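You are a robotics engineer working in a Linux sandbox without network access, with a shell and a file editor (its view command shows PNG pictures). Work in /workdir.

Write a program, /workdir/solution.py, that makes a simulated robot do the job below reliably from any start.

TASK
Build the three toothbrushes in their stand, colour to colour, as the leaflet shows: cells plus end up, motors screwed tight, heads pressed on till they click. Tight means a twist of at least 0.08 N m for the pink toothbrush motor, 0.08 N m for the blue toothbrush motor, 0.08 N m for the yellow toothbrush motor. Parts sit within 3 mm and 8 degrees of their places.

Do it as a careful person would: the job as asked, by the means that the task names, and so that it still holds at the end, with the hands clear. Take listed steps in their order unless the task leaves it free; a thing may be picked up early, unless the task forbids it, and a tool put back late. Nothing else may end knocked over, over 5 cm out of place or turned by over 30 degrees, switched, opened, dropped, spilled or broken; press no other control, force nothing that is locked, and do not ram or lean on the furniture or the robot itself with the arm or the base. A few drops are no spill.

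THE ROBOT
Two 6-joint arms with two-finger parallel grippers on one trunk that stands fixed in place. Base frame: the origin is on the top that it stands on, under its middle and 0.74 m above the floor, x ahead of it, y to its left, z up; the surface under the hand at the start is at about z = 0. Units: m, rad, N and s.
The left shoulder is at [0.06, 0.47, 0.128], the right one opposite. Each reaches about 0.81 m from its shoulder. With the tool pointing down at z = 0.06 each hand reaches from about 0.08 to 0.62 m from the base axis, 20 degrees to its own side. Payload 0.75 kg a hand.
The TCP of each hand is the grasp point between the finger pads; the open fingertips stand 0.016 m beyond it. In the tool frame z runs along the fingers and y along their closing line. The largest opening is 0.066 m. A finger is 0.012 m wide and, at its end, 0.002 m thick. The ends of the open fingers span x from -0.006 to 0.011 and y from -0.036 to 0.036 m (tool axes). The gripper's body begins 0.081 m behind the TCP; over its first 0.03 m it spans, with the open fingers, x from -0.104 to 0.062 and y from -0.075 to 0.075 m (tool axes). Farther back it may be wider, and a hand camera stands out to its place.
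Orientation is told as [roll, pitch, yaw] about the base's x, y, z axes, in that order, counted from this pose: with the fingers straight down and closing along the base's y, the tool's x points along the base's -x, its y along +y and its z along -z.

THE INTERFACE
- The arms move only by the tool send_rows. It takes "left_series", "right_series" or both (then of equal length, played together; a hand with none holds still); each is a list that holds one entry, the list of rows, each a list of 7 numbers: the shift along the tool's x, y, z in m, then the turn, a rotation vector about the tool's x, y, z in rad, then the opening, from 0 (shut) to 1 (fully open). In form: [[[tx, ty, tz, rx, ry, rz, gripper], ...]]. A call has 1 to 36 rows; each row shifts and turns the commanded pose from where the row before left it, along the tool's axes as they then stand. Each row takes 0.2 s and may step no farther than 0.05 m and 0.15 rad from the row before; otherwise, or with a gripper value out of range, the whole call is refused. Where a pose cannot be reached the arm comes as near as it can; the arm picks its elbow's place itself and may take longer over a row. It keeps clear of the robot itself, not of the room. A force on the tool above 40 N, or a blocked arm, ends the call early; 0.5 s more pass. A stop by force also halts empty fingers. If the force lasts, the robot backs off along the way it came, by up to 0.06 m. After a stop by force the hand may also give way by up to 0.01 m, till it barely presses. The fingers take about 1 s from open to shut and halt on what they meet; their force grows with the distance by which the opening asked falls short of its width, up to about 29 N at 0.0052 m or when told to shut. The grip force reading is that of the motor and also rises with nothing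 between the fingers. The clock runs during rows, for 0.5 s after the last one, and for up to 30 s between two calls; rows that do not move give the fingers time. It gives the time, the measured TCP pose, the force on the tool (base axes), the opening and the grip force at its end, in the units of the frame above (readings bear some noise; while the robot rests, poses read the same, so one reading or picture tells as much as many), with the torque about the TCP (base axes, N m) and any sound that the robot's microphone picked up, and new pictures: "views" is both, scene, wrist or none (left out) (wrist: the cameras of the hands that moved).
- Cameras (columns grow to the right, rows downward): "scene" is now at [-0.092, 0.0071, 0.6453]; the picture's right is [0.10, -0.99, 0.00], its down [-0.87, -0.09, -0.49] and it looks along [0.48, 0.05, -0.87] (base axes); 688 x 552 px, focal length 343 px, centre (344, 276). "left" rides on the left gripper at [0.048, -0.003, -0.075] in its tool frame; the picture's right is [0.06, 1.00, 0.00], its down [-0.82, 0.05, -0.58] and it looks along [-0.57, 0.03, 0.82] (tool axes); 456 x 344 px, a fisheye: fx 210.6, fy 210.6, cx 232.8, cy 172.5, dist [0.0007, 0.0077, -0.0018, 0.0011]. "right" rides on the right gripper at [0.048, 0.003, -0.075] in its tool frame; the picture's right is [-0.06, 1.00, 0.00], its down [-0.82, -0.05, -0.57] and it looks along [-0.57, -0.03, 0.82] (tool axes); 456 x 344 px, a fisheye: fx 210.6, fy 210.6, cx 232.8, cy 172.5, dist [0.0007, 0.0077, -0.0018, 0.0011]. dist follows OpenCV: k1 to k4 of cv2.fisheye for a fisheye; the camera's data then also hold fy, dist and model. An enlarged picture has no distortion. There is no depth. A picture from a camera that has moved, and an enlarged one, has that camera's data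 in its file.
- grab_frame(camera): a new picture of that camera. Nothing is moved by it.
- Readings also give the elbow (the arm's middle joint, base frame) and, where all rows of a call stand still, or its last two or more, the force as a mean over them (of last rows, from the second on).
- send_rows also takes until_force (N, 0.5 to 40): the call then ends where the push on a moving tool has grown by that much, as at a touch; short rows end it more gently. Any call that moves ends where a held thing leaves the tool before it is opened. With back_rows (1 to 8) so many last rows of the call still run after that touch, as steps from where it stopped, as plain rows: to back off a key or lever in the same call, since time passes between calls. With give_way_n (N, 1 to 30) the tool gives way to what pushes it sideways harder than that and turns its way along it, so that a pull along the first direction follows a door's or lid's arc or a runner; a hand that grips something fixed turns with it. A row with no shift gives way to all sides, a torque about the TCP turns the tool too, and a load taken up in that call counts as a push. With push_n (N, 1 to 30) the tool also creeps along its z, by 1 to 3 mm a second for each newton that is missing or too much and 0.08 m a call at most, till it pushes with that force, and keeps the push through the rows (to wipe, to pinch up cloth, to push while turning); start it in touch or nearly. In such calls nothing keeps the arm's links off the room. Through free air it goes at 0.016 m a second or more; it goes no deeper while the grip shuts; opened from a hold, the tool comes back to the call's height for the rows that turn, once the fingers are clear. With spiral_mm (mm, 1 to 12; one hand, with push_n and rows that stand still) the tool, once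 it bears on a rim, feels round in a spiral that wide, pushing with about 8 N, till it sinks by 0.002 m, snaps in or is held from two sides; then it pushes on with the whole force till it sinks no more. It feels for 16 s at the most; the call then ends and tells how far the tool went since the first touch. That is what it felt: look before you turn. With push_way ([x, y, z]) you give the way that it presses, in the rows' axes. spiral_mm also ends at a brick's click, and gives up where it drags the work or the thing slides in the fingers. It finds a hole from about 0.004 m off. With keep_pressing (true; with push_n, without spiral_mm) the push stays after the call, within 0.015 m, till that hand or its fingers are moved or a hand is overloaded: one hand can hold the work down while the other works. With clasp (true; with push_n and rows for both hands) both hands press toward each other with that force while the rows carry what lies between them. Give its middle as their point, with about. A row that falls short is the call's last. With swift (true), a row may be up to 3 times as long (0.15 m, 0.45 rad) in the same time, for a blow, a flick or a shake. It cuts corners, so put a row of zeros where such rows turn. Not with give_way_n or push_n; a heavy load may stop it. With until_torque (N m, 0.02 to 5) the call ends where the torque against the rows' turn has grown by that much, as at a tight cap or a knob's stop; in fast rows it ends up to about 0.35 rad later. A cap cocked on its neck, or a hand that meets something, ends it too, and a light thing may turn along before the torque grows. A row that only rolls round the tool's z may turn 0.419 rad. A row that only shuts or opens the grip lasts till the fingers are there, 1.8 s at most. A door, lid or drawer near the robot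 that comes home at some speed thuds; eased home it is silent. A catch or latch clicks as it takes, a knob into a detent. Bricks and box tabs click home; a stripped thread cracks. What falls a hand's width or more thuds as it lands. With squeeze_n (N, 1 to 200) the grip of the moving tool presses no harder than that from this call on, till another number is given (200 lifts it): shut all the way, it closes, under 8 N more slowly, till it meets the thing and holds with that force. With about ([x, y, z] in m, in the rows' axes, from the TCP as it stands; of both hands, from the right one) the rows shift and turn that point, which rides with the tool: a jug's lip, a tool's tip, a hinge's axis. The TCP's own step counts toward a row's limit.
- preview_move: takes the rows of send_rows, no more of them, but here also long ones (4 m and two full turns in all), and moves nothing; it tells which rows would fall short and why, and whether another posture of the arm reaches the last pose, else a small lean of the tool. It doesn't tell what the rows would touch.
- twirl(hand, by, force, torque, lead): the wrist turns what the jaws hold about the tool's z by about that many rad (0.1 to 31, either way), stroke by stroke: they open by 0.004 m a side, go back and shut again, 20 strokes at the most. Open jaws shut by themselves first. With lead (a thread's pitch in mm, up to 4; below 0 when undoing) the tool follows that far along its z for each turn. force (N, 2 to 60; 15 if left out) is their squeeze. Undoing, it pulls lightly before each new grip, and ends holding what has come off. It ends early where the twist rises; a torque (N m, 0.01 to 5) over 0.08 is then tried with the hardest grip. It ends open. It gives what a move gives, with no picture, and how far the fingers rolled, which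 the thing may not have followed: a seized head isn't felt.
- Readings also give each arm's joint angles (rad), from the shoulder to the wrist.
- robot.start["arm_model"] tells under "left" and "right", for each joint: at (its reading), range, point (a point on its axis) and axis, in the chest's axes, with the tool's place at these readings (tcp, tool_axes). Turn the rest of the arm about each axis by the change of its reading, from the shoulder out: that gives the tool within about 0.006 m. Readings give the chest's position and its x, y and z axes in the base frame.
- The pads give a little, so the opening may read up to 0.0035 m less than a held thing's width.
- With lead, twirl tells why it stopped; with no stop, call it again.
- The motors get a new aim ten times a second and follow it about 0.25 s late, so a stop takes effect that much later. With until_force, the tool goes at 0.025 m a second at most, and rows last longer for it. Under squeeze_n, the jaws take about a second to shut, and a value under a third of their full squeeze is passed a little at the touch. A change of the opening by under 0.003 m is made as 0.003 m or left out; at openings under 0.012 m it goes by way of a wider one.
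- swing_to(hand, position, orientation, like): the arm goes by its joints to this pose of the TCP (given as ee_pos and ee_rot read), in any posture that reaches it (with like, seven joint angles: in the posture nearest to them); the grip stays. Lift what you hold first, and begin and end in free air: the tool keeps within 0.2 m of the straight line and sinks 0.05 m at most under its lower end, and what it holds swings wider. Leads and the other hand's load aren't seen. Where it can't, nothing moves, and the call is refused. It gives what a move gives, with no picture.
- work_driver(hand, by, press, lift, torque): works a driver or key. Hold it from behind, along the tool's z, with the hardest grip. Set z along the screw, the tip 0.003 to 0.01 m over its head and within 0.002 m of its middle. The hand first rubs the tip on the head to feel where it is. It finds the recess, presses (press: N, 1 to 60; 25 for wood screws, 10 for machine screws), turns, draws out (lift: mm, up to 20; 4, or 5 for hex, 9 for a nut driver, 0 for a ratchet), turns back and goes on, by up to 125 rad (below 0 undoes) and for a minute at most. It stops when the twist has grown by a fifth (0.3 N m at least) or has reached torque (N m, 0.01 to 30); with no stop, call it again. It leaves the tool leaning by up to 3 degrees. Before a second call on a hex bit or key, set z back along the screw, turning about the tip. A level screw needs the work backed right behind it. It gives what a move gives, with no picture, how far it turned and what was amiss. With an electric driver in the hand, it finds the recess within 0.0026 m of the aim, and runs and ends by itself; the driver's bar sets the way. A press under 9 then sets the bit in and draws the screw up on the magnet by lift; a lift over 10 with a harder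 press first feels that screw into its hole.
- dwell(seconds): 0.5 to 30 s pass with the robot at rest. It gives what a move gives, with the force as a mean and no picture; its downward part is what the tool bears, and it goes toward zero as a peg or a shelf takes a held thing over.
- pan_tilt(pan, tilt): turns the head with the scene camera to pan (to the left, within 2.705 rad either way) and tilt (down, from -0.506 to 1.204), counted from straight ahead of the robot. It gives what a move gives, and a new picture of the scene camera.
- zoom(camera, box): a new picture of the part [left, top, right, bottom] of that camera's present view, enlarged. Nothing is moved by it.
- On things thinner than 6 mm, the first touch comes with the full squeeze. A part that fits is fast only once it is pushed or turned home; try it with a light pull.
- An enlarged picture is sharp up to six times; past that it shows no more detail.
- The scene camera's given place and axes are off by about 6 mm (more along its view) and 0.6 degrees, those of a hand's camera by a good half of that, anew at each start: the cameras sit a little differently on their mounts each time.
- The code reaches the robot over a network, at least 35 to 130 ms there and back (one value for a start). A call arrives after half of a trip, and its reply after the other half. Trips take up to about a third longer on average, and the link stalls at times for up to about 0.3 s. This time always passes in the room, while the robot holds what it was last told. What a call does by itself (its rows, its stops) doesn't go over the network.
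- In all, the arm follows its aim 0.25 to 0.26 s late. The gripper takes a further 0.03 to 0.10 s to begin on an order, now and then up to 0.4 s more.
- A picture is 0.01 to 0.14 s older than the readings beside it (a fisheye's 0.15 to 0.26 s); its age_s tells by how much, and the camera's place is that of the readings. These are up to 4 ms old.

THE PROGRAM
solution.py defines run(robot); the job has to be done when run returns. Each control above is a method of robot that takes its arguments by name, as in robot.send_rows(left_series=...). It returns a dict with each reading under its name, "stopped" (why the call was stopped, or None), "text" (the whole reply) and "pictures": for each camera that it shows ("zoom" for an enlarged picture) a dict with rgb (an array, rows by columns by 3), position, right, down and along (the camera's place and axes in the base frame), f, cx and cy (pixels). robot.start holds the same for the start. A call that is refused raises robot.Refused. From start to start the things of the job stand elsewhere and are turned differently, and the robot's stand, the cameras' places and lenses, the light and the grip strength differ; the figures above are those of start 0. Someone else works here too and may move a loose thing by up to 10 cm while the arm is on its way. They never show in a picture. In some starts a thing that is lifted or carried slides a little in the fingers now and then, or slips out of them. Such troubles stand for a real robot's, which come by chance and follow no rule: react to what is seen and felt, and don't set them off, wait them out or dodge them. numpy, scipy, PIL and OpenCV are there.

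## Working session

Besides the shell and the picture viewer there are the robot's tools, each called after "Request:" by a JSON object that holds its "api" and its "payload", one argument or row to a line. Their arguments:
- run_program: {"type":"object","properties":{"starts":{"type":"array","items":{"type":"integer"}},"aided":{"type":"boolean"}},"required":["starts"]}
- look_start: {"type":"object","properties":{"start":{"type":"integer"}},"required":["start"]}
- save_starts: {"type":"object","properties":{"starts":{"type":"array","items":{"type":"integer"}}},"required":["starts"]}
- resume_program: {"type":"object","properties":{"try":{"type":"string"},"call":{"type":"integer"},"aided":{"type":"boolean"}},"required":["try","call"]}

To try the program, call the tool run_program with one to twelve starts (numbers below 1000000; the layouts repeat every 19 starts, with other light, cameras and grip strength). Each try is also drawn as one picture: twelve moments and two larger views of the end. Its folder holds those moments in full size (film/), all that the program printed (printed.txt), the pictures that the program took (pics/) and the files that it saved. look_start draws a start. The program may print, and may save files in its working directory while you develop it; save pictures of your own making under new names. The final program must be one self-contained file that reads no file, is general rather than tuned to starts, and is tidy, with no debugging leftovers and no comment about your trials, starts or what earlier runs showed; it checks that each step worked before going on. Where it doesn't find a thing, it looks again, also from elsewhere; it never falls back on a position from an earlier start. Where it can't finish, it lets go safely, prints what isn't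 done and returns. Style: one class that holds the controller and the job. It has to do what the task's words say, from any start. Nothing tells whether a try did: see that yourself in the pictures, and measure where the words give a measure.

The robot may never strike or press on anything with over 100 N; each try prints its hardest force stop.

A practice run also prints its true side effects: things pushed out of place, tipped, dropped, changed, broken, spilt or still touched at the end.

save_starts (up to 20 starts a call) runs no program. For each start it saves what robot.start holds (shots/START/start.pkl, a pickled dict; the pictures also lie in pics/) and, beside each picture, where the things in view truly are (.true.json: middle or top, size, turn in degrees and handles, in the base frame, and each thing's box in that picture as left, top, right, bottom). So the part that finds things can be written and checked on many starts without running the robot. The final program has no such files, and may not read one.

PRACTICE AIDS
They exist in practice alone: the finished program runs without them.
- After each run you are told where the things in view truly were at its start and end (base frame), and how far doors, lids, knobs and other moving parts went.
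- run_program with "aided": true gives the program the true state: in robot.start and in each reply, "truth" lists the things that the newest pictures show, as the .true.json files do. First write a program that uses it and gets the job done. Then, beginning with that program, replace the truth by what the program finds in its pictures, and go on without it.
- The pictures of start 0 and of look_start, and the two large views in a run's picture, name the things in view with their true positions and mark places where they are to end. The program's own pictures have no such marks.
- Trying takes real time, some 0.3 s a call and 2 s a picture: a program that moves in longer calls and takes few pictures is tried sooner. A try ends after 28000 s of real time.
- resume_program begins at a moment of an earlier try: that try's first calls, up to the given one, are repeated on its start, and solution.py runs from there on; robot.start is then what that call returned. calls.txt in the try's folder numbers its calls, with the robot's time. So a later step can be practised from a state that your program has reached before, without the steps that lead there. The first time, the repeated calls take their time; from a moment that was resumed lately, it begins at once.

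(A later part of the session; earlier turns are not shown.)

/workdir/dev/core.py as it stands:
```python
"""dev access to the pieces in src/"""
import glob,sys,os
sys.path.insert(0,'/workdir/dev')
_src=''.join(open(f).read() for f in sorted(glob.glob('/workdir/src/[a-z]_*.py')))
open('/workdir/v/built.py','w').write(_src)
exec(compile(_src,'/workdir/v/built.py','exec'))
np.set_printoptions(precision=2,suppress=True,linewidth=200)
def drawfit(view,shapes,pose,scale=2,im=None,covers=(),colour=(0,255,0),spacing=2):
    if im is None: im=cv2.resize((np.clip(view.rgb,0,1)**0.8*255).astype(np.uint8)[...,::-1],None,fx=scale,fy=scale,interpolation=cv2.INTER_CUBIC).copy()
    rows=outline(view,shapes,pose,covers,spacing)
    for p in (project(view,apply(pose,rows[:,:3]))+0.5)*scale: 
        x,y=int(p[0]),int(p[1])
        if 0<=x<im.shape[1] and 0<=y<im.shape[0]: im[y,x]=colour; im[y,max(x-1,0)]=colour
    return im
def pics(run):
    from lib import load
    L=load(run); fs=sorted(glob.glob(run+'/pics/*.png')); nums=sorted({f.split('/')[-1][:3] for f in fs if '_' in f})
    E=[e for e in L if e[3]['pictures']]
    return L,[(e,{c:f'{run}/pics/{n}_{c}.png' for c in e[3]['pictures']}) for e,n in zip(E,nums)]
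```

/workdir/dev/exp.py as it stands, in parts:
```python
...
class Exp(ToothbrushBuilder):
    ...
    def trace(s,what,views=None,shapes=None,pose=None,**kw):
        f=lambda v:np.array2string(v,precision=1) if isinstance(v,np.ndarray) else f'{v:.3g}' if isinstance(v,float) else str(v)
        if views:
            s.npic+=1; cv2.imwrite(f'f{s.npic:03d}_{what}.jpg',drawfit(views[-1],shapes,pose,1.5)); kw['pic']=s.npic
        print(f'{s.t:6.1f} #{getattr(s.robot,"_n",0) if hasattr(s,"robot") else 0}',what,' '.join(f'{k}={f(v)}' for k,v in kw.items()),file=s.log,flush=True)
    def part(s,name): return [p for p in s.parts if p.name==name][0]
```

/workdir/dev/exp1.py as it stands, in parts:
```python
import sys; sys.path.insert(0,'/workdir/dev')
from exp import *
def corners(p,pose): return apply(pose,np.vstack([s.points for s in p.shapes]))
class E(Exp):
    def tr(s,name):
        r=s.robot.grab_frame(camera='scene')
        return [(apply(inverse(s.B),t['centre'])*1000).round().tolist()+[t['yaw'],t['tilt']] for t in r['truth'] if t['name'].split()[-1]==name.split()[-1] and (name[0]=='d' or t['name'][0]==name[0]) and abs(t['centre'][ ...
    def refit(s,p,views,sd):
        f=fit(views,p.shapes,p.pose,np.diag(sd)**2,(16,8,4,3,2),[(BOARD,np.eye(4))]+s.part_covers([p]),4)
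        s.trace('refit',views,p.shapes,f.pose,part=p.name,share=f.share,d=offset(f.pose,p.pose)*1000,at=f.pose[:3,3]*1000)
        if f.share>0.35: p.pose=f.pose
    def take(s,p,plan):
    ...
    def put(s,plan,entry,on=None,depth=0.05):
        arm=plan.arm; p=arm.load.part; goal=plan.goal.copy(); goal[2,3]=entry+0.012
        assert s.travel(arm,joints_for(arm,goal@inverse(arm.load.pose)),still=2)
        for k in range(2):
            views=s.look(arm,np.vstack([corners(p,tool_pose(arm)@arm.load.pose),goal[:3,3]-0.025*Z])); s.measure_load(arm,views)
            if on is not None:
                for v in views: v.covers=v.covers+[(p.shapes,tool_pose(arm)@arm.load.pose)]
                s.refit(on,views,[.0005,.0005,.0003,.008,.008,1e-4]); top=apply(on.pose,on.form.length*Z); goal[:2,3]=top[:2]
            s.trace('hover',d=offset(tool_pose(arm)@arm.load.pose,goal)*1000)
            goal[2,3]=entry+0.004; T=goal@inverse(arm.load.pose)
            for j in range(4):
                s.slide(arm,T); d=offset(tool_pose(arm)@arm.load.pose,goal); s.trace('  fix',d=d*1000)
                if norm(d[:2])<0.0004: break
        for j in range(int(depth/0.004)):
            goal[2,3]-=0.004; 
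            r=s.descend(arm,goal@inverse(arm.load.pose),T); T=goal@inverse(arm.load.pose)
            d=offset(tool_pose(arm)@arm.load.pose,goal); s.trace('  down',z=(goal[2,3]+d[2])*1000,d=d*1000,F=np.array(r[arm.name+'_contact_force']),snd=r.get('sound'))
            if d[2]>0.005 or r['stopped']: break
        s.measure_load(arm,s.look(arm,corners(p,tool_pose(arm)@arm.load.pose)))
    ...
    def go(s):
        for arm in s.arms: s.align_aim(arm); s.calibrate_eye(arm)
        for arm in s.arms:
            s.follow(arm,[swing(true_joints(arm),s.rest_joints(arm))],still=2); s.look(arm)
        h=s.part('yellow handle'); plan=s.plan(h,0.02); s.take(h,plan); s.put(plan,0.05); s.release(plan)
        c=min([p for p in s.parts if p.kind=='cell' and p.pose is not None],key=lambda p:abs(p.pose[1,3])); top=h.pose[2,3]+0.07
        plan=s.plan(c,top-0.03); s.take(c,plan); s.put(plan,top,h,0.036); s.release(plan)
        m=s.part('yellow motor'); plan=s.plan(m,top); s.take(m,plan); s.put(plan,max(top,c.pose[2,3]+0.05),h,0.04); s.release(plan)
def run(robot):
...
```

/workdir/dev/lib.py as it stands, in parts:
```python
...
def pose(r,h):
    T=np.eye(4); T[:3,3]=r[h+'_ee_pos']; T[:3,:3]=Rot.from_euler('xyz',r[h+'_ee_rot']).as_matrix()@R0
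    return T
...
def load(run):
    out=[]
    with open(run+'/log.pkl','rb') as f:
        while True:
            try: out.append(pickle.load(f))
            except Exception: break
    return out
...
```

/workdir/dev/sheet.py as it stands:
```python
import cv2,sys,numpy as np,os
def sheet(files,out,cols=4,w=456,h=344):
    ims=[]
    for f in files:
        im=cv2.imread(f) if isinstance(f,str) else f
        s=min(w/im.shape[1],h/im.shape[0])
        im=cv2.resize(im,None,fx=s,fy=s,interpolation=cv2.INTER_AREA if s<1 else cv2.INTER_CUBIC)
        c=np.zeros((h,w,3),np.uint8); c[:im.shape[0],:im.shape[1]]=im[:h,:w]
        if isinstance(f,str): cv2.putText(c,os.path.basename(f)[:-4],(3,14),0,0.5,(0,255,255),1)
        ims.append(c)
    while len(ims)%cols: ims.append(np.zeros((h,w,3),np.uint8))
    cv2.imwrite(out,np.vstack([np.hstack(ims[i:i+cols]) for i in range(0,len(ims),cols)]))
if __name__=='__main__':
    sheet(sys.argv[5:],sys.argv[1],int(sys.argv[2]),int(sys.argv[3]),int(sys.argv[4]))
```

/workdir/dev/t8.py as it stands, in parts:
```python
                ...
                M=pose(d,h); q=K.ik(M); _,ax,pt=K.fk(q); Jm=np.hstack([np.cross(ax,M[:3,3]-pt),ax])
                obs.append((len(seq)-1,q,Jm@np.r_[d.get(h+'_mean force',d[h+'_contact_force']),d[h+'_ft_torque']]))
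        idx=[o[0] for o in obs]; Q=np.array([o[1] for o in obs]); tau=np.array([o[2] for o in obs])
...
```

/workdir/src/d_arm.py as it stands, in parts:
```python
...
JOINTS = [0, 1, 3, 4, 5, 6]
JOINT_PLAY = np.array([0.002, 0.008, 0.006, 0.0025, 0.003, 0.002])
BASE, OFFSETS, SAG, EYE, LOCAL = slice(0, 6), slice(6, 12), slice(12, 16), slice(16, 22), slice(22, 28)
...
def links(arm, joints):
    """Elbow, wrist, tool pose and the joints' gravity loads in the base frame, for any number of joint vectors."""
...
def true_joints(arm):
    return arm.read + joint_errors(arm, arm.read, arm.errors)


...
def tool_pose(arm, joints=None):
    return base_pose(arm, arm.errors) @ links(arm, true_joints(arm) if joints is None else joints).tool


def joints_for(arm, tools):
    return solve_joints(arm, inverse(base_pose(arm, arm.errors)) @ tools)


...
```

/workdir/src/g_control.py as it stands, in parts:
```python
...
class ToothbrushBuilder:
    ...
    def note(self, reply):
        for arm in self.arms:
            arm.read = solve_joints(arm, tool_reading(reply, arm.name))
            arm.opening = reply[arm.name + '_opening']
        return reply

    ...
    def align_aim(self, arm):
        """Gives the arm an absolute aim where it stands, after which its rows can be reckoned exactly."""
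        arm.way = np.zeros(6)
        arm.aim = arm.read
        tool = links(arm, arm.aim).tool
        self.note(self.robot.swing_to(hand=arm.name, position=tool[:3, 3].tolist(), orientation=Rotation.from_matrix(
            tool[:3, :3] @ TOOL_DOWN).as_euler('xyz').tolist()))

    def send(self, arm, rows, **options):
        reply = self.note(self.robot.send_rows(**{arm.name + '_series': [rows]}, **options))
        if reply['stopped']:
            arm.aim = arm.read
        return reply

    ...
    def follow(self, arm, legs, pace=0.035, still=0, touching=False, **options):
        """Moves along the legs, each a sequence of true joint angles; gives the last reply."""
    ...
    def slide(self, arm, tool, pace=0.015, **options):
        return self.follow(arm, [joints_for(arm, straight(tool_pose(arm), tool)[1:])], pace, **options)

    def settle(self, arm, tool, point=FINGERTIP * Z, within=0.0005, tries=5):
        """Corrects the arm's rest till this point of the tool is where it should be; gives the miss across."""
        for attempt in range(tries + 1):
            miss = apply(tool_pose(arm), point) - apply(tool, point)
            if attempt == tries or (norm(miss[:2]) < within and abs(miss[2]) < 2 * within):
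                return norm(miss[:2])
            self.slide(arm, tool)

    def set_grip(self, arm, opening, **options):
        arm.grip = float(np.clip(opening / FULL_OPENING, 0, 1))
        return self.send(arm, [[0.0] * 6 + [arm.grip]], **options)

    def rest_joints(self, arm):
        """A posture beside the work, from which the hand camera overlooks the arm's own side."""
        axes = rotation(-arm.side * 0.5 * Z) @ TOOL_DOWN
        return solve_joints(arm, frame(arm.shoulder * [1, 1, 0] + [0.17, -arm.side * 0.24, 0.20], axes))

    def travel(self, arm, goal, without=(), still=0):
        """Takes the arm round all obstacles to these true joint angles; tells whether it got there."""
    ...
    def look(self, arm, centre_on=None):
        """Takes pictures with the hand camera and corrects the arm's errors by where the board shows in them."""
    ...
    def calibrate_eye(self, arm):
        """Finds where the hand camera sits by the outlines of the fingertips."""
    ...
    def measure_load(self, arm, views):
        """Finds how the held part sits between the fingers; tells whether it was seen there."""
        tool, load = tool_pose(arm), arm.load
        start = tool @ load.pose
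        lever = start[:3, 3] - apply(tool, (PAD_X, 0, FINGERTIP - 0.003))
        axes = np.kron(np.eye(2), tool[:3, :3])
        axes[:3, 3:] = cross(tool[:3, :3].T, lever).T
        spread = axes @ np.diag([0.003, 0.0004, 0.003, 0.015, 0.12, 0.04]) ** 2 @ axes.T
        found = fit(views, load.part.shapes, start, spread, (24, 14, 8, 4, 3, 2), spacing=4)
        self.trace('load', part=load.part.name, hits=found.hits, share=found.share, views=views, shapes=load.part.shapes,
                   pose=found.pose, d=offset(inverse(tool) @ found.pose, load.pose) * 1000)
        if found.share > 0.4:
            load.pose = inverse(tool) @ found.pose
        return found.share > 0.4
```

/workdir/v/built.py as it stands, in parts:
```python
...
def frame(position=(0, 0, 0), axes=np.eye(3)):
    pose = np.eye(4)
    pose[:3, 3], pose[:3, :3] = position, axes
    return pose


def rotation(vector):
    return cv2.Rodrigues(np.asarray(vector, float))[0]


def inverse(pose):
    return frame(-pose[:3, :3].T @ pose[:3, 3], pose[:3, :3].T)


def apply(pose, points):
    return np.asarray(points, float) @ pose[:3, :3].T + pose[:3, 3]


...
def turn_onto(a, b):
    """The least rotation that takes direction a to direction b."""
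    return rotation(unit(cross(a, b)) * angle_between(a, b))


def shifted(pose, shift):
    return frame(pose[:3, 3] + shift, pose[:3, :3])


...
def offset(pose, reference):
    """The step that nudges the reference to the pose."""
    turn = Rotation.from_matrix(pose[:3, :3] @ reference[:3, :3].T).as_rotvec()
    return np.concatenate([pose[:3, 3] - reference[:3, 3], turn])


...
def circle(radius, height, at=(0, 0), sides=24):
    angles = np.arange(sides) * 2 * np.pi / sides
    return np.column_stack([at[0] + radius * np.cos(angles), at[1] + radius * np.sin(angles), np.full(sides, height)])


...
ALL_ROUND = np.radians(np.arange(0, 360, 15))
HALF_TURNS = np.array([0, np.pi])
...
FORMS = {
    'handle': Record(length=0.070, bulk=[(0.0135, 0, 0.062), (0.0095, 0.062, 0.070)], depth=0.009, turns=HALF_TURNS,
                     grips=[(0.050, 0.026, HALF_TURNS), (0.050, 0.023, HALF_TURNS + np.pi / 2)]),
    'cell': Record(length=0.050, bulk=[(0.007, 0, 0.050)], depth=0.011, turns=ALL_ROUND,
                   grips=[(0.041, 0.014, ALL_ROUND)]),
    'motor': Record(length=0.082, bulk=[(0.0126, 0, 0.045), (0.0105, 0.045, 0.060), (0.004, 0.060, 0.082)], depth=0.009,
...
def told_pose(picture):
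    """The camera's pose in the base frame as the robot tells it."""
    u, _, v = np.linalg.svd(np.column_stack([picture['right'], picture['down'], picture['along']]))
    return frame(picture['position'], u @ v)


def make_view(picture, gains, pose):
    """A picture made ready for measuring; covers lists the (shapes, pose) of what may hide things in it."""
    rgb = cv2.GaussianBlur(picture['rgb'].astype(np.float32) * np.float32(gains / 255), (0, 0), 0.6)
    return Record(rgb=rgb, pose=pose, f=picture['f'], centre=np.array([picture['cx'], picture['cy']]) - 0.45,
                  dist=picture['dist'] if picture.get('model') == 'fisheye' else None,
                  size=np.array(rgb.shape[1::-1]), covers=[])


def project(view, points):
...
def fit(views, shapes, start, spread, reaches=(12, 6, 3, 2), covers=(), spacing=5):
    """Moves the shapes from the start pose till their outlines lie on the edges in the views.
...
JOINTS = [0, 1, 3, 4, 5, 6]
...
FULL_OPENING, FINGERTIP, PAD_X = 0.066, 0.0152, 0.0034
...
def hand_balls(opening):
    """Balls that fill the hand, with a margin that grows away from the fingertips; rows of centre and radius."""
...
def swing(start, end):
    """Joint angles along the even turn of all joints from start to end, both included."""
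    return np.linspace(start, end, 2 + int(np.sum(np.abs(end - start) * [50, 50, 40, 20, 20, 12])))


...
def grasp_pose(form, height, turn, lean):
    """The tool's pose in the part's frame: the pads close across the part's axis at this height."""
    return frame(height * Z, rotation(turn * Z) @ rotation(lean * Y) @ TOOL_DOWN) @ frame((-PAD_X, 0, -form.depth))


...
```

View /workdir/v/a.png

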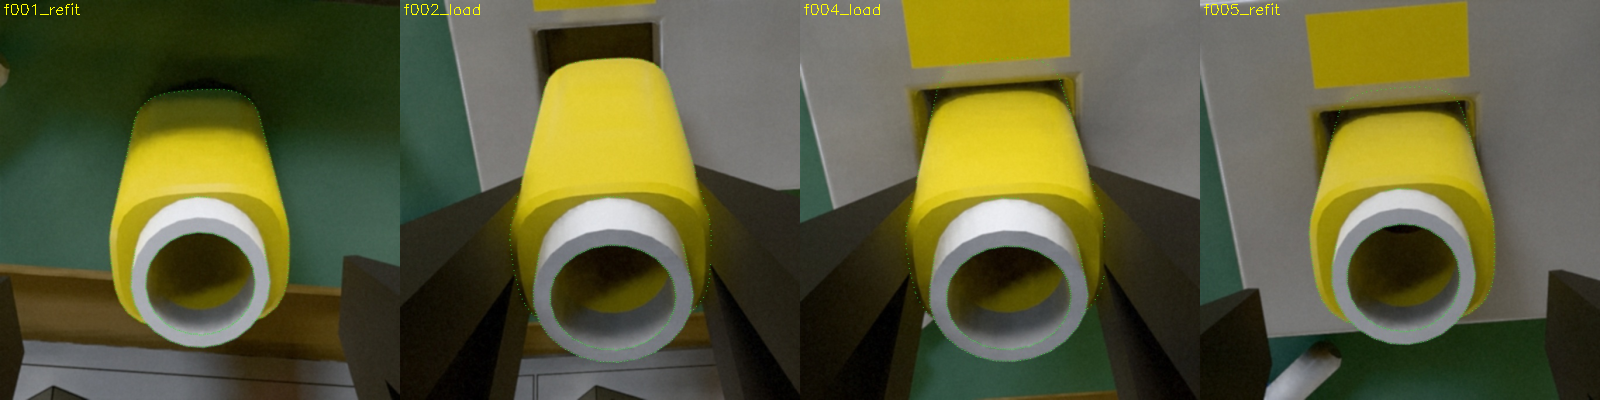

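View /workdir/v/b.png

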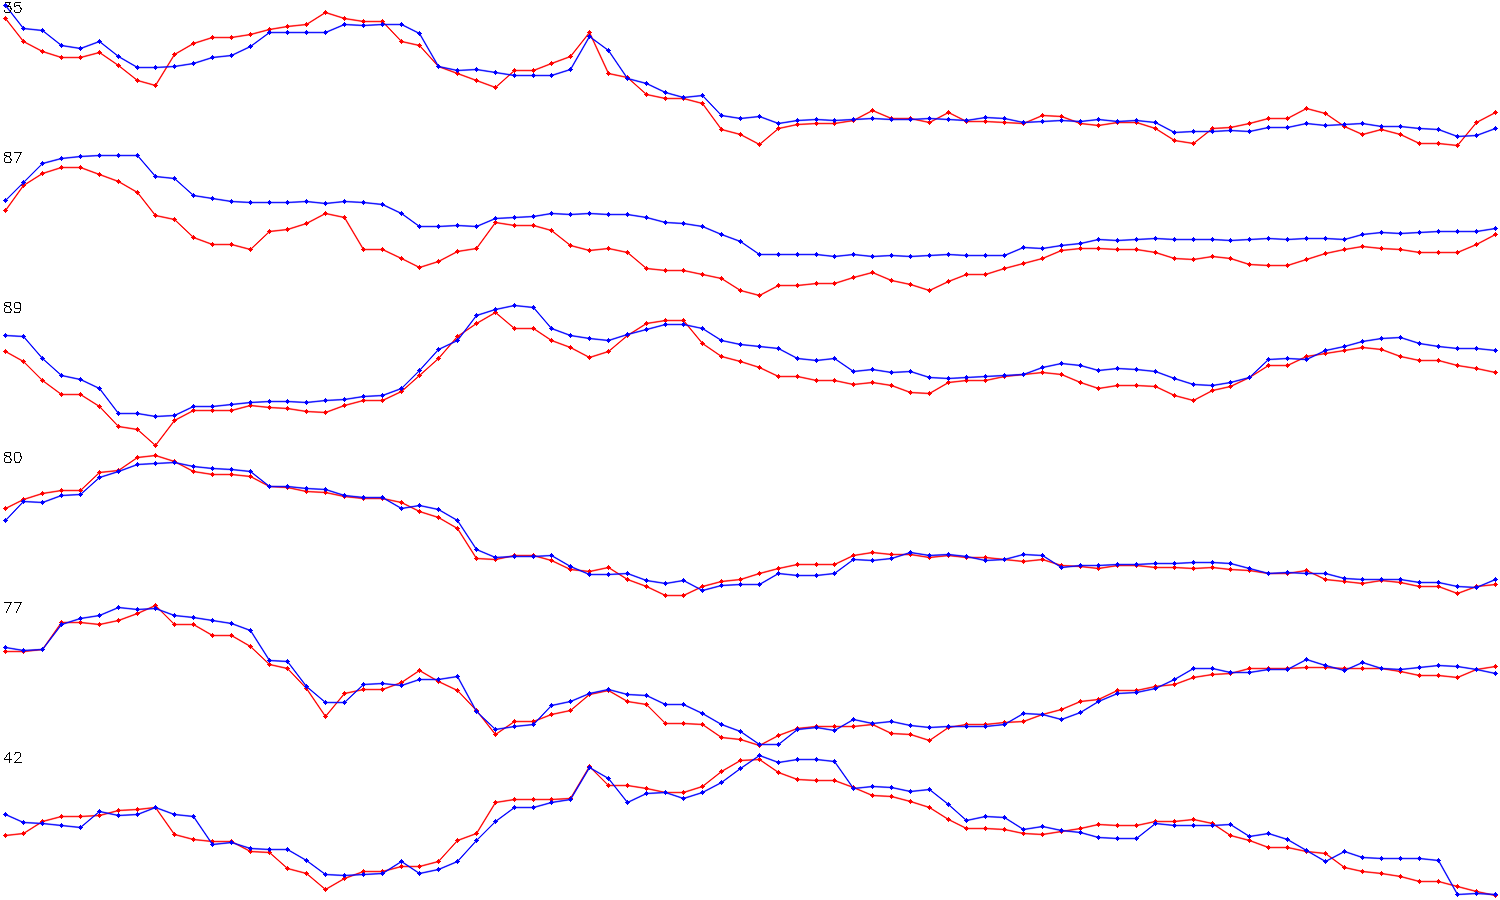

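```bash
cd /workdir; cat > dev/s8.py <<'E'
from core import *
from lib import load
import pickle
from scipy.optimize import least_squares
np.set_printoptions(precision=1)
def play(u,q0,lag,b): return np.clip(q0,u-b-lag,u-b+lag)
for run in ('15','12'):
    D=pickle.load(open(f'runs/010_start{run}/D.pkl','rb')); L=load(f'runs/010_start{run}')
    for h in('left','right'):
        d=[x for x in D if x[0]==h]; U=np.array([x[2] for x in d]); Q=np.array([x[3] for x in d]); dw=np.array([x[1] for x in d])==1
        E=[e for e in L if e[1]=='dwell' or (e[1]=='send_rows' and len(list(e[2].values())[0][0])==1)]; E=E[:80] if h=='left' else E[80:]
        J=np.array([e[3][h+'_joint angles'] for e in E])[:,JOINTS]; P=np.array([e[3][h+'_ee_pos'] for e in E]); W=np.array([e[3][h+'_ee_rot'] for e in E])
        print(run,h,'ik-read mean',(Q-J).mean(0)*1000,'sd',(Q-J).std(0)*1000,'creep',np.sqrt((np.diff(J,axis=0)[dw[1:]]**2).mean(0))*1000,np.sqrt((np.diff(P,axis=0)[dw[1:]]**2).mean(0))*1000)
        out=[]
        for j in range(6):
            r=least_squares(lambda x:(play(U[1:,j],J[:-1,j],*x/1000)-J[1:,j])[~dw[1:]]*1000,[2,1000*np.mean(U[:,j]-J[:,j])]); out.append([*r.x,np.sqrt((r.fun**2).mean())])
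        print(np.array(out).T)
        if run=='15' and h=='left':
            for i in range(36,58): print(int(dw[i]),(U[i]-U[36])*1000,(J[i]-U[36])*1000,(P[i]-P[36])*1000,(W[i]-W[36])*1000)
E
python3 dev/s8.py
```

```text
15 left ik-read mean [ 0.1 -0.4  0.9 -0.4 -1.5  1.1] sd [0.7 0.8 0.9 0.9 1.  0.9] creep [0.  1.1 1.3 0.  0.8 0.7] [0.1 0.2 0.3]
[[  3.3  11.9   5.2   2.7   2.8   2.9]
 [  0.2 -16.4  -5.9   0.   -3.8   0.1]
 [  1.3   1.2   2.1   1.9   2.7   2.2]]
1 [0. 0. 0. 0. 0. 0.] [-0.6 29.1 -4.   7.3 12.  -3.3] [0. 0. 0.] [0. 0. 0.]
0 [ -1.4  -2.6 -14.5   4.8  -0.6   1.8] [-0.6 27.1 -7.   2.3  7.  -0.3] [ 1.6 -0.9  1.8] [  2. -11.   0.]
0 [ -7.8  -4.9 -23.    7.5  -8.    6.3] [ -3.6  22.1 -12.    5.3  -0.    1.7] [ 4.7 -2.7  6.3] [ -7. -28.   9.]
0 [ -9.1 -12.  -26.1   9.   -8.9   9.4] [ -3.6  17.1 -16.    5.3  -3.    6.7] [ 5.6 -3.6  9.1] [-11. -38.  14.]
0 [-11.6 -15.  -29.9  12.4 -11.8   9.8] [ -5.6  11.1 -18.    7.3  -9.    8.7] [ 6.2 -5.  12.9] [-17. -53.  18.]
0 [ -7.7  -9.3 -35.5  15.2  -6.6   5.8] [ -5.6  10.1 -19.   12.3  -9.    8.7] [ 6.1 -5.6 13.5] [-23. -53.  19.]
0 [ -6.6  -9.3 -35.5  17.3  -2.8   3.7] [ -5.6  10.1 -25.   12.3  -2.    8.7] [ 6.  -5.5 15.2] [-21. -51.  19.]
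0 [ -6.4  -7.9 -38.3  17.6  -1.8   3.5] [ -5.6  10.1 -26.   12.3  -2.    8.7] [ 6.  -5.6 15.4] [-21. -51.  19.]
1 [ -6.4  -7.9 -38.3  17.6  -1.8   3.5] [ -5.6  10.1 -26.   12.3  -2.    8.7] [ 5.9 -5.8 15.9] [-23. -53.  19.]
0 [ -5.7  -4.2 -40.8  22.3  -1.4   1.3] [ -5.6  10.1 -33.   21.3   3.   -0.3] [ 5.  -7.4 17.7] [-30. -51.  13.]
0 [ -3.   -1.1 -39.7  24.1  -0.5  -0.9] [ -5.6  10.1 -33.   21.3   3.   -0.3] [ 5.  -7.4 17.8] [-30. -53.  13.]
0 [ -5.   -6.1 -41.2  23.1  -5.7  -1.4] [ -5.6  10.1 -35.   21.3   3.   -0.3] [ 5.1 -7.8 18.1] [-31. -53.  13.]
0 [ -5.1  -8.6 -45.9  22.8  -6.3  -2.9] [ -5.6  10.1 -35.   25.3   2.   -0.3] [ 4.6 -8.3 18.4] [-35. -54.  13.]
0 [ -6.  -12.1 -46.8  21.5  -9.5  -4.6] [ -5.6  10.1 -37.   23.3  -0.   -0.3] [ 5.4 -9.2 19. ] [-35. -58.  13.]
0 [ -3.6  -6.4 -39.9  22.3  -2.3  -8.2] [ -5.6  10.1 -37.   23.3  -2.   -5.3] [ 5.5 -9.3 19.2] [-35. -58.   9.]
0 [ -6.   -2.4 -38.6  21.2  -0.5 -10.9] [ -5.6  10.1 -37.   21.3  -0.  -10.3] [ 5.7 -8.9 19. ] [-33. -58.   4.]
1 [ -6.   -2.4 -38.6  21.2  -0.5 -10.9] [ -5.6  10.1 -37.   21.3  -0.  -10.3] [ 5.7 -8.7 18.8] [-31. -58.   4.]
0 [ -6.2   1.6 -35.6  20.5   0.3 -11. ] [ -5.6  10.1 -35.   21.3  -0.  -10.3] [ 5.4 -8.4 18.6] [-31. -56.   4.]
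0 [ -6.4   4.7 -34.5  19.2   1.  -12.2] [ -5.6  13.1 -35.   21.3   7.  -10.3] [ 4.7 -7.5 16.4] [-30. -45.   2.]
0 [ -4.3   7.8 -33.1  20.4   4.9 -12.7] [ -5.6  13.1 -32.   21.3   5.  -10.3] [ 4.2 -6.6 15.2] [-28. -42.   2.]
0 [ -4.6  12.8 -34.3  16.5   7.9 -11.7] [ -5.6  17.1 -30.   16.3   5.  -12.3] [ 5.2 -5.9 13.5] [-21. -42.  -1.]
0 [ -6.3  13.7 -39.5  16.5  12.2 -10.7] [ -5.6  17.1 -30.   16.3   9.  -12.3] [ 4.8 -5.6 13.3] [-21. -38.  -1.]
15 right ik-read mean [ 0.  -1.2  2.6 -0.4 -2.1  0.9] sd [0.6 1.3 2.2 0.8 1.6 0.8] creep [0.  1.  2.1 0.6 1.3 0.9] [0.2 0.3 0.7]
[[  2.5  15.3   2.8   2.3   2.4   2. ]
 [  0.  -27.2  -2.4  -0.4  -2.7   1.1]
 [  1.    2.    4.2   1.8   4.3   1.2]]
12 left ik-read mean [-0.4 -0.7  0.5 -0.4 -0.5  0.4] sd [0.5 0.9 1.2 1.  1.1 0.9] creep [0.6 0.7 1.4 0.9 1.6 0. ] [0.2 0.3 0.4]
[[  3.1  13.    7.1   2.4   3.5   2.8]
 [ -0.6 -19.2  -8.   -0.6  -1.1   0.7]
 [  1.2   0.8   2.2   2.    3.    1.8]]
12 right ik-read mean [-0.2  0.3 -0.8 -0.3 -0.5  0.7] sd [0.7 0.9 1.1 0.9 1.2 1. ] creep [0.  0.9 2.3 1.1 2.2 1. ] [0.2 0.4 0.8]
[[  2.8  12.5   6.9   2.7   4.1   3.6]
 [  0.5 -17.2  -8.4   0.   -1.9   2.1]
 [  1.1   1.2   2.1   1.7   2.3   2.1]]
```

```bash
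cd /workdir
python3 - <<'E'
s=open('src/d_arm.py').read()
s=s.replace("[0.002, 0.008, 0.006, 0.0025, 0.003, 0.002]","[0.0028, 0.012, 0.0055, 0.0025, 0.0028, 0.0025]")
open('src/d_arm.py','w').write(s)
s=open('src/g_control.py').read()
s=s.replace('''        spread = axes @ np.diag([0.003, 0.0004, 0.003, 0.015, 0.12, 0.04]) ** 2 @ axes.T
        found = fit(views, load.part.shapes, start, spread, (24, 14, 8, 4, 3, 2), spacing=4)
''','''        spread = axes @ np.diag([0.003, 0.0004, 0.003, 0.015, 0.12, 0.015]) ** 2 @ axes.T
        rolls = [0]
        if len(load.part.form.turns) < len(ALL_ROUND):
            spread[3:, 3:] += np.outer(start[:3, 2], start[:3, 2]) * 0.15 ** 2
            rolls = [0, 0.25, -0.25]
        found = max((fit(views, load.part.shapes, start @ frame(axes=rotation(roll * Z)), spread, (24, 14, 8, 4, 3, 2),
                         spacing=4) for roll in rolls), key=lambda result: result.share)
''')
open('src/g_control.py','w').write(s)
s=open('dev/exp.py').read()
s=s.replace("    def part(s,name)","""    def send(s,arm,rows,**kw):
        before=arm.read; r=super().send(arm,rows,**kw)
        with open('moves.pkl','ab') as f: pickle.dump((arm.name,before,arm.read,arm.aim,arm.way.copy(),len(rows),kw,links(arm,arm.read).loads,r['stopped']),f)
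        return r
    def extra(s,r): return {k:v for k,v in r.items() if not k.startswith(('left_','right_','chest','head')) and k not in('t','text','truth','pictures')}
    def part(s,name)""")
open('dev/exp.py','w').write(s)
E
cat > solution.py <<'E'
import sys; sys.path.insert(0,'/workdir/dev')
from exp1 import *
class F(E):
    def put(s,plan,entry,on=None,force=8,spiral=3):
        arm=plan.arm; p=arm.load.part; goal=plan.goal.copy(); goal[2,3]=max(entry,0.107*(p.kind=='motor'))+0.012
        assert s.travel(arm,joints_for(arm,goal@inverse(arm.load.pose)),still=2)
        views=s.look(arm,np.vstack([corners(p,tool_pose(arm)@arm.load.pose),goal[:3,3]-0.025*Z])); s.measure_load(arm,views)
        if on is not None:
            for v in views: v.covers=v.covers+[(p.shapes,tool_pose(arm)@arm.load.pose)]
            s.refit(on,views,[.0005,.0005,.0003,.008,.008,1e-4]); top=apply(on.pose,on.form.length*Z); goal[:2,3]=top[:2]
        for dz in (0.013*(p.kind=='motor')+0.007,0.003):
            goal[2,3]=entry+dz; s.slide(arm,goal@inverse(arm.load.pose)); s.trace('  fix',d=offset(tool_pose(arm)@arm.load.pose,goal)*1000)
        s.push(arm,goal,force,spiral)
        s.measure_load(arm,s.look(arm,corners(p,tool_pose(arm)@arm.load.pose)))
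    def push(s,arm,goal,force,spiral,n=3):
        r=s.send(arm,[[0.]*6+[arm.grip]]*n,push_n=force,push_way=(tool_pose(arm)[:3,:3].T@-Z).tolist(),**({'spiral_mm':spiral} if spiral else {})); arm.aim=None
        P=tool_pose(arm)@arm.load.pose
        s.trace('pushed',z=P[2,3]*1000,d=offset(P,goal)*1000,F=np.array(r[arm.name+'_contact_force']),op=arm.opening*1000,x=s.extra(r))
    def release(s,plan):
        arm=plan.arm; p=arm.load.part; p.pose=tool_pose(arm)@arm.load.pose
        s.set_grip(arm,plan.width+0.008); arm.load=None; s.trace('opened',d=offset(tool_pose(arm)@inverse(plan.grasp),p.pose)*1000)
        s.slide(arm,tool_pose(arm)@frame(-plan.backoff*Z)); s.align_aim(arm); s.robot.dwell(seconds=0.5)
        s.refit(p,s.look(arm,corners(p,p.pose)),[.001,.001,.006,.02,.02,0.05 if p.kind in('handle','head') else 1e-4]); s.trace('truth',t=s.tr(p.name))
    def screw(s,m):
        arm=s.arms[1]; G=min((m.pose@grasp_pose(m.form,0.028,t,0) for t in ALL_ROUND),key=lambda T:abs(joints_for(arm,T)[5]))
        arm.grip=0.036/FULL_OPENING; assert s.travel(arm,joints_for(arm,G@frame((PAD_X,0,-0.07))),still=2)
        s.refit(m,s.look(arm,corners(m,m.pose)),[.0005,.0005,.002,.02,.02,1e-4])
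        G=frame(apply(m.pose,0.028*Z),turn_onto(G[:3,2],-Z)@G[:3,:3])@frame(-0.009*Z); s.slide(arm,G); s.settle(arm,G,tries=2); s.trace('at',d=offset(tool_pose(arm),G)*1000,q=arm.read)
        for k in range(3):
            r=s.note(s.robot.twirl(hand=arm.name,by=6.3,force=15,torque=0.1,lead=2)); arm.aim=None; arm.grip=arm.opening/FULL_OPENING
            s.trace('twirled',d=offset(tool_pose(arm),G)*1000,op=arm.opening*1000,x=s.extra(r),T=np.array(r[arm.name+'_ft_torque'])*1000); s.trace('truth',t=s.tr(m.name))
        s.slide(arm,tool_pose(arm)@frame(-0.07*Z)); s.align_aim(arm); s.robot.dwell(seconds=0.5)
        s.refit(m,s.look(arm,corners(m,m.pose)),[.001,.001,.006,.02,.02,1e-4])
    def grips(s):
        arm=s.arms[0]; p=s.part('pink handle')
        for ang in (0,15,30,45,-15,90,75,7,-7):
            G=min((p.pose@grasp_pose(p.form,0.05,np.radians(ang)+t,0) for t in HALF_TURNS),key=lambda T:abs(joints_for(arm,T)[5]))
            arm.grip=0.04/FULL_OPENING; assert s.travel(arm,joints_for(arm,G@frame(-0.045*Z)),still=2); g=inverse(p.pose)@G
            s.refit(p,s.look(arm,corners(p,p.pose)),[.002,.002,.0003,.004,.004,0.2]); G=p.pose@g
            s.slide(arm,G); s.settle(arm,G,within=0.0008,tries=2); o=[]
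            for sq in (3,200): s.set_grip(arm,0,squeeze_n=sq); s.note(s.robot.dwell(seconds=0.6)); o.append(arm.opening*1000)
            arm.load=Record(part=p,pose=inverse(tool_pose(arm))@p.pose); s.slide(arm,shifted(G,0.006*Z),still=2)
            s.trace('GRIP',ang=ang,o=np.array(o)); s.measure_load(arm,s.look(arm,corners(p,p.pose)))
            s.slide(arm,G); p.pose=tool_pose(arm)@arm.load.pose; p.pose=frame([*p.pose[:2,3],0.014],turn_onto(p.pose[:3,2],Z)@p.pose[:3,:3]); arm.load=None
            s.set_grip(arm,0.04); s.slide(arm,G@frame(-0.045*Z))
    def go(s):
        for arm in s.arms: s.align_aim(arm); s.calibrate_eye(arm)
        for arm in s.arms:
            s.follow(arm,[swing(true_joints(arm),s.rest_joints(arm))],still=2); s.look(arm)
        if abs(s.part('pink handle').pose[1,3]-0.207)<0.002: return s.grips()
        FORMS['cell'].grips=[(0.044,0.014,ALL_ROUND)]; FORMS['handle'].grips=[(0.05,0.024,np.radians(np.arange(15,360,30)))]
        h=s.part('yellow handle'); plan=s.plan(h,0.026); s.take(h,plan); s.put(plan,0.05); s.release(plan)
        c=min([p for p in s.parts if p.kind=='cell' and p.pose is not None],key=lambda p:abs(p.pose[1,3]))
        plan=s.plan(c,0.062); s.take(c,plan); s.put(plan,0.096,h,6); s.release(plan)
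        m=s.part('yellow motor'); plan=s.plan(m,0.092); s.take(m,plan); s.put(plan,0.096,h,8); s.release(plan); s.screw(m)
        r=s.part('yellow ring'); plan=s.plan(r,0.149); s.take(r,plan); s.put(plan,m.pose[2,3]+0.082,m,4); s.release(plan)
        d=s.part('yellow head'); plan=s.plan(d,0.157); s.take(d,plan); s.put(plan,m.pose[2,3]+0.082,m,25); s.release(plan)
def run(robot):
    F(robot).go()
E
cat > dev/s9.py <<'E'
from core import *
import pickle
from sheet import sheet
ims=[]
for p,T,op in pickle.load(open('runs/010_start15/G.pkl','rb')):
    v=make_view(p,np.ones(3),told_pose(p)); im=(v.rgb**0.5*255).astype(np.uint8)[...,::-1].copy()
    for b in hand_balls(op):
        c=apply(T,b[:3]); cv2.circle(im,tuple(project(v,c).astype(int).tolist()),int(b[3]*v.f/((c-v.pose[:3,3])@v.pose[:3,2])),(0,255,0),1)
    ims.append(im)
sheet(ims,'v/a.png',2,800,642)
E
python3 dev/s9.py
```

```text
(no output)
```

Request:
{"api": "run_program", "payload": {
  "starts": [2,6,15],
  "aided": true
}}

```text
start 2: the program ran to its end; ended at 318 s after 148 calls; force stops 0; side effects: none; picture: runs/011_start2/film.png
truly, at the start (base frame, m): pink toothbrush handle middle [0.195, 0.156, 0.049], turned -45.0 degrees; toothbrush dry cell middle [0.114, -0.056, 0.039], turned -158.0 degrees; pink name ring middle [0.116, 0.069, 0.018], turned -153.0 degrees; blue toothbrush handle middle [0.306, 0.256, 0.035], turned 89.0 degrees; toothbrush dry cell middle [0.09, 0.165, 0.039], turned 70.0 degrees; blue name ring middle [0.219, -0.262, 0.018], turned 70.0 degrees; yellow toothbrush handle middle [0.244, -0.072, 0.049], turned -83.0 degrees; toothbrush dry cell middle [0.102, 0.258, 0.025], turned 107.0 degrees; yellow name ring middle [0.237,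 -0.336, 0.004], turned 118.0 degrees; pink toothbrush motor middle [0.278, -0.281, 0.027], turned 49.0 degrees; pink bristled brush head middle [0.179, -0.221, 0.052], turned -90.0 degrees; blue toothbrush motor middle [0.254, -0.141, 0.027], turned 150.0 degrees; blue bristled brush head middle [0.179, -0.277, 0.052], turned -90.0 degrees; yellow toothbrush motor middle [0.241, -0.221, 0.055], turned -90.0 degrees; yellow bristled brush head middle [0.179, -0.165, 0.052], turned -90.0 degrees; toothbrush leaflet middle [0.393, -0.025, 0.133], turned -90.0 degrees
truly, at the end (base frame, m): pink toothbrush handle middle [0.195, 0.156, 0.049], turned -45.0 degrees; toothbrush dry cell middle [0.182, -0.092, 0.082], turned 149.0 degrees; pink name ring middle [0.116, 0.069, 0.018], turned -153.0 degrees; blue toothbrush handle middle [0.306, 0.256, 0.035], turned 89.0 degrees; toothbrush dry cell middle [0.09, 0.165, 0.039], turned 70.0 degrees; blue name ring middle [0.219, -0.262, 0.018], turned 70.0 degrees; yellow toothbrush handle middle [0.182, -0.092, 0.061], turned -90.0 degrees; toothbrush dry cell middle [0.102, 0.258, 0.025], turned 107.0 degrees; yellow name ring middle [0.182, -0.092, 0.152], turned 58.0 degrees; pink toothbrush motor middle [0.276, -0.278, 0.026], turned 134.0 degrees; pink bristled brush head middle [0.179, -0.221, 0.052], turned -90.0 degrees; blue toothbrush motor middle [0.253, -0.142, 0.027], turned -140.0 degrees; blue bristled brush head middle [0.179, -0.277, 0.052], turned -90.0 degrees; yellow toothbrush motor middle [0.182, -0.092, 0.129], turned -37.0 degrees; yellow bristled brush head middle [0.089, -0.096, 0.017], turned -104.0 degrees; stone toothbrush stand middle [0.182, -0.029, 0.032], turned -90.0 degrees

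start 6: the program ran to its end; ended at 153 s after 149 calls; force stops 0; side effects: none; picture: runs/011_start6/film.png
truly, at the start (base frame, m): pink toothbrush handle middle [0.203, 0.177, 0.049], turned 17.0 degrees; toothbrush dry cell middle [0.127, 0.006, 0.039], turned 165.0 degrees; pink name ring middle [0.072, -0.014, 0.008], turned -98.0 degrees; blue toothbrush handle middle [0.298, 0.213, 0.035], turned 10.0 degrees; toothbrush dry cell middle [0.077, 0.169, 0.025], turned -3.0 degrees; blue name ring middle [0.073, -0.224, 0.004], turned 86.0 degrees; yellow toothbrush handle middle [0.208, 0.094, 0.049], turned 51.0 degrees; toothbrush dry cell middle [0.168, 0.248, 0.039], turned 39.0 degrees; yellow name ring middle [0.066, -0.276, 0.004], turned 146.0 degrees; pink toothbrush motor middle [0.241, -0.277, 0.055], turned -90.0 degrees; pink bristled brush head middle [0.179, -0.221, 0.052], turned -90.0 degrees; blue toothbrush motor middle [0.23, -0.066, 0.027], turned 167.0 degrees; blue bristled brush head middle [0.179, -0.277, 0.052], turned -90.0 degrees; yellow toothbrush motor middle [0.214, -0.218, 0.026], turned 147.0 degrees; yellow bristled brush head middle [0.179, -0.165, 0.052], turned -90.0 degrees; toothbrush leaflet middle [0.391, -0.057, 0.133], turned -90.0 degrees
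truly, at the end (base frame, m): pink toothbrush handle middle [0.205, 0.164, 0.049], turned 19.0 degrees; toothbrush dry cell middle [0.127, 0.006, 0.039], turned 165.0 degrees; pink name ring middle [0.072, -0.014, 0.008], turned -98.0 degrees; blue toothbrush handle middle [0.298, 0.213, 0.035], turned 10.0 degrees; toothbrush dry cell middle [0.077, 0.169, 0.025], turned -3.0 degrees; blue name ring middle [0.073, -0.224, 0.004], turned 86.0 degrees; yellow toothbrush handle middle [0.208, 0.094, 0.049], turned 51.0 degrees; toothbrush dry cell middle [0.168, 0.248, 0.039], turned 39.0 degrees; yellow name ring middle [0.066, -0.276, 0.004], turned 146.0 degrees; pink toothbrush motor middle [0.241, -0.277, 0.055], turned -90.0 degrees; pink bristled brush head middle [0.179, -0.221, 0.052], turned -90.0 degrees; blue toothbrush motor middle [0.23, -0.066, 0.027], turned 167.0 degrees; blue bristled brush head middle [0.179, -0.277, 0.052], turned -90.0 degrees; yellow toothbrush motor middle [0.214, -0.218, 0.026], turned 147.0 degrees; yellow bristled brush head middle [0.179, -0.165, 0.052], turned -90.0 degrees; stone toothbrush stand middle [0.181, -0.03, 0.032], turned -90.0 degrees

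start 15: the program crashed; ended at 136 s after 88 calls; force stops 0; side effects: none; picture: runs/011_start15/film.png
truly, at the start (base frame, m): pink toothbrush handle middle [0.341, 0.261, 0.049], turned -90.0 degrees; toothbrush dry cell middle [0.221, 0.082, 0.039], turned -96.0 degrees; pink name ring middle [0.226, 0.209, 0.018], turned 130.0 degrees; blue toothbrush handle middle [0.439, 0.364, 0.012], turned 87.0 degrees; toothbrush dry cell middle [0.187, 0.276, 0.039], turned 170.0 degrees; blue name ring middle [0.245, -0.126, 0.018], turned -168.0 degrees; yellow toothbrush handle middle [0.356, 0.04, 0.049], turned -79.0 degrees; toothbrush dry cell middle [0.172, 0.327, 0.025], turned -62.0 degrees; yellow name ring middle [0.187, -0.203, 0.018], turned 148.0 degrees; pink toothbrush motor middle [0.355, -0.192, 0.026], turned 157.0 degrees; pink bristled brush head middle [0.279, -0.121, 0.052], turned -90.0 degrees; blue toothbrush motor middle [0.341, -0.065, 0.055], turned -90.0 degrees; blue bristled brush head middle [0.279, -0.177, 0.052], turned -90.0 degrees; yellow toothbrush motor middle [0.341, -0.121, 0.055], turned -90.0 degrees; yellow bristled brush head middle [0.279, -0.065, 0.052], turned -90.0 degrees; stone toothbrush stand middle [0.281, 0.07, 0.032], turned -90.0 degrees
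truly, at the end (base frame, m): pink toothbrush handle middle [0.341, 0.261, 0.049], turned -90.0 degrees; pink name ring middle [0.226, 0.209, 0.018], turned 130.0 degrees; blue toothbrush handle middle [0.439, 0.364, 0.012], turned 87.0 degrees; toothbrush dry cell middle [0.187, 0.276, 0.039], turned 170.0 degrees; blue name ring middle [0.245, -0.126, 0.018], turned -168.0 degrees; yellow toothbrush handle middle [0.281, 0.008, 0.061], turned -90.0 degrees; toothbrush dry cell middle [0.172, 0.327, 0.025], turned -62.0 degrees; yellow name ring middle [0.187, -0.203, 0.018], turned 148.0 degrees; pink toothbrush motor middle [0.355, -0.192, 0.026], turned 155.0 degrees; pink bristled brush head middle [0.279, -0.121, 0.052], turned -90.0 degrees; blue toothbrush motor middle [0.341, -0.065, 0.055], turned -90.0 degrees; blue bristled brush head middle [0.279, -0.177, 0.052], turned -90.0 degrees; yellow toothbrush motor middle [0.281, 0.008, 0.135], turned -61.0 degrees; yellow bristled brush head middle [0.279, -0.065, 0.052], turned -90.0 degrees; stone toothbrush stand middle [0.281, 0.07, 0.032], turned -90.0 degrees; toothbrush parts board middle [0.281, 0.07, 0.014], turned -90.0 degrees
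Traceback (most recent call last):
  File "solution.py", line 59, in run
    F(robot).go()
    ~~~~~~~~~~~^^
  File "solution.py", line 55, in go
    m=s.part('yellow motor'); plan=s.plan(m,0.092); s.take(m,plan); s.put(plan,0.096,h,8); s.release(plan); s.screw(m)
                                                                                                            ~~~~~~~^^^
  File "solution.py", line 28, in screw
    G=frame(apply(m.pose,0.028*Z),turn_onto(G[:3,2],-Z)@G[:3,:3])@frame(-0.009*Z); s.slide(arm,G); s.settle(arm,G,tries=2); s.trace('at',d=offset(tool_pose(arm),G)*1000,q=arm.read)
                                                                                                   ~~~~~~~~^^^^^^^^^^^^^^^
  File "/workdir/v/built.py", line 815, in settle
    self.slide(arm, tool)
    ~~~~~~~~~~^^^^^^^^^^^
  File "/workdir/v/built.py", line 807, in slide
    return self.follow(arm, [joints_for(arm, straight(tool_pose(arm), tool)[1:])], pace, **options)
           ~~~~~~~~~~~^^^^^^^^^^^^^^^^^^^^^^^^^^^^^^^^^^^^^^^^^^^^^^^^^^^^^^^^^^^^^^^^^^^^^^^^^^^^^
  File "/workdir/v/built.py", line 799, in follow
    reply = self.send(arm, rows[first:first + 36], **options)
  File "/workdir/dev/exp.py", line 32, in send
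    before=arm.read; r=super().send(arm,rows,**kw)
                       ~~~~~~~~~~~~^^^^^^^^^^^^^^^
  File "/workdir/v/built.py", line 763, in send
    reply = self.note(self.robot.send_rows(**{arm.name + '_series': [rows]}, **options))
                      ~~~~~~~~~~~~~~~~~~~~^^^^^^^^^^^^^^^^^^^^^^^^^^^^^^^^^^^^^^^^^^^^^
  File "/workdir/dev/lib.py", line 26, in g
    r=f(**kw); s._dump(name,kw,r); return r
Refused: row 1 steps farther than a row can; nothing moved
```

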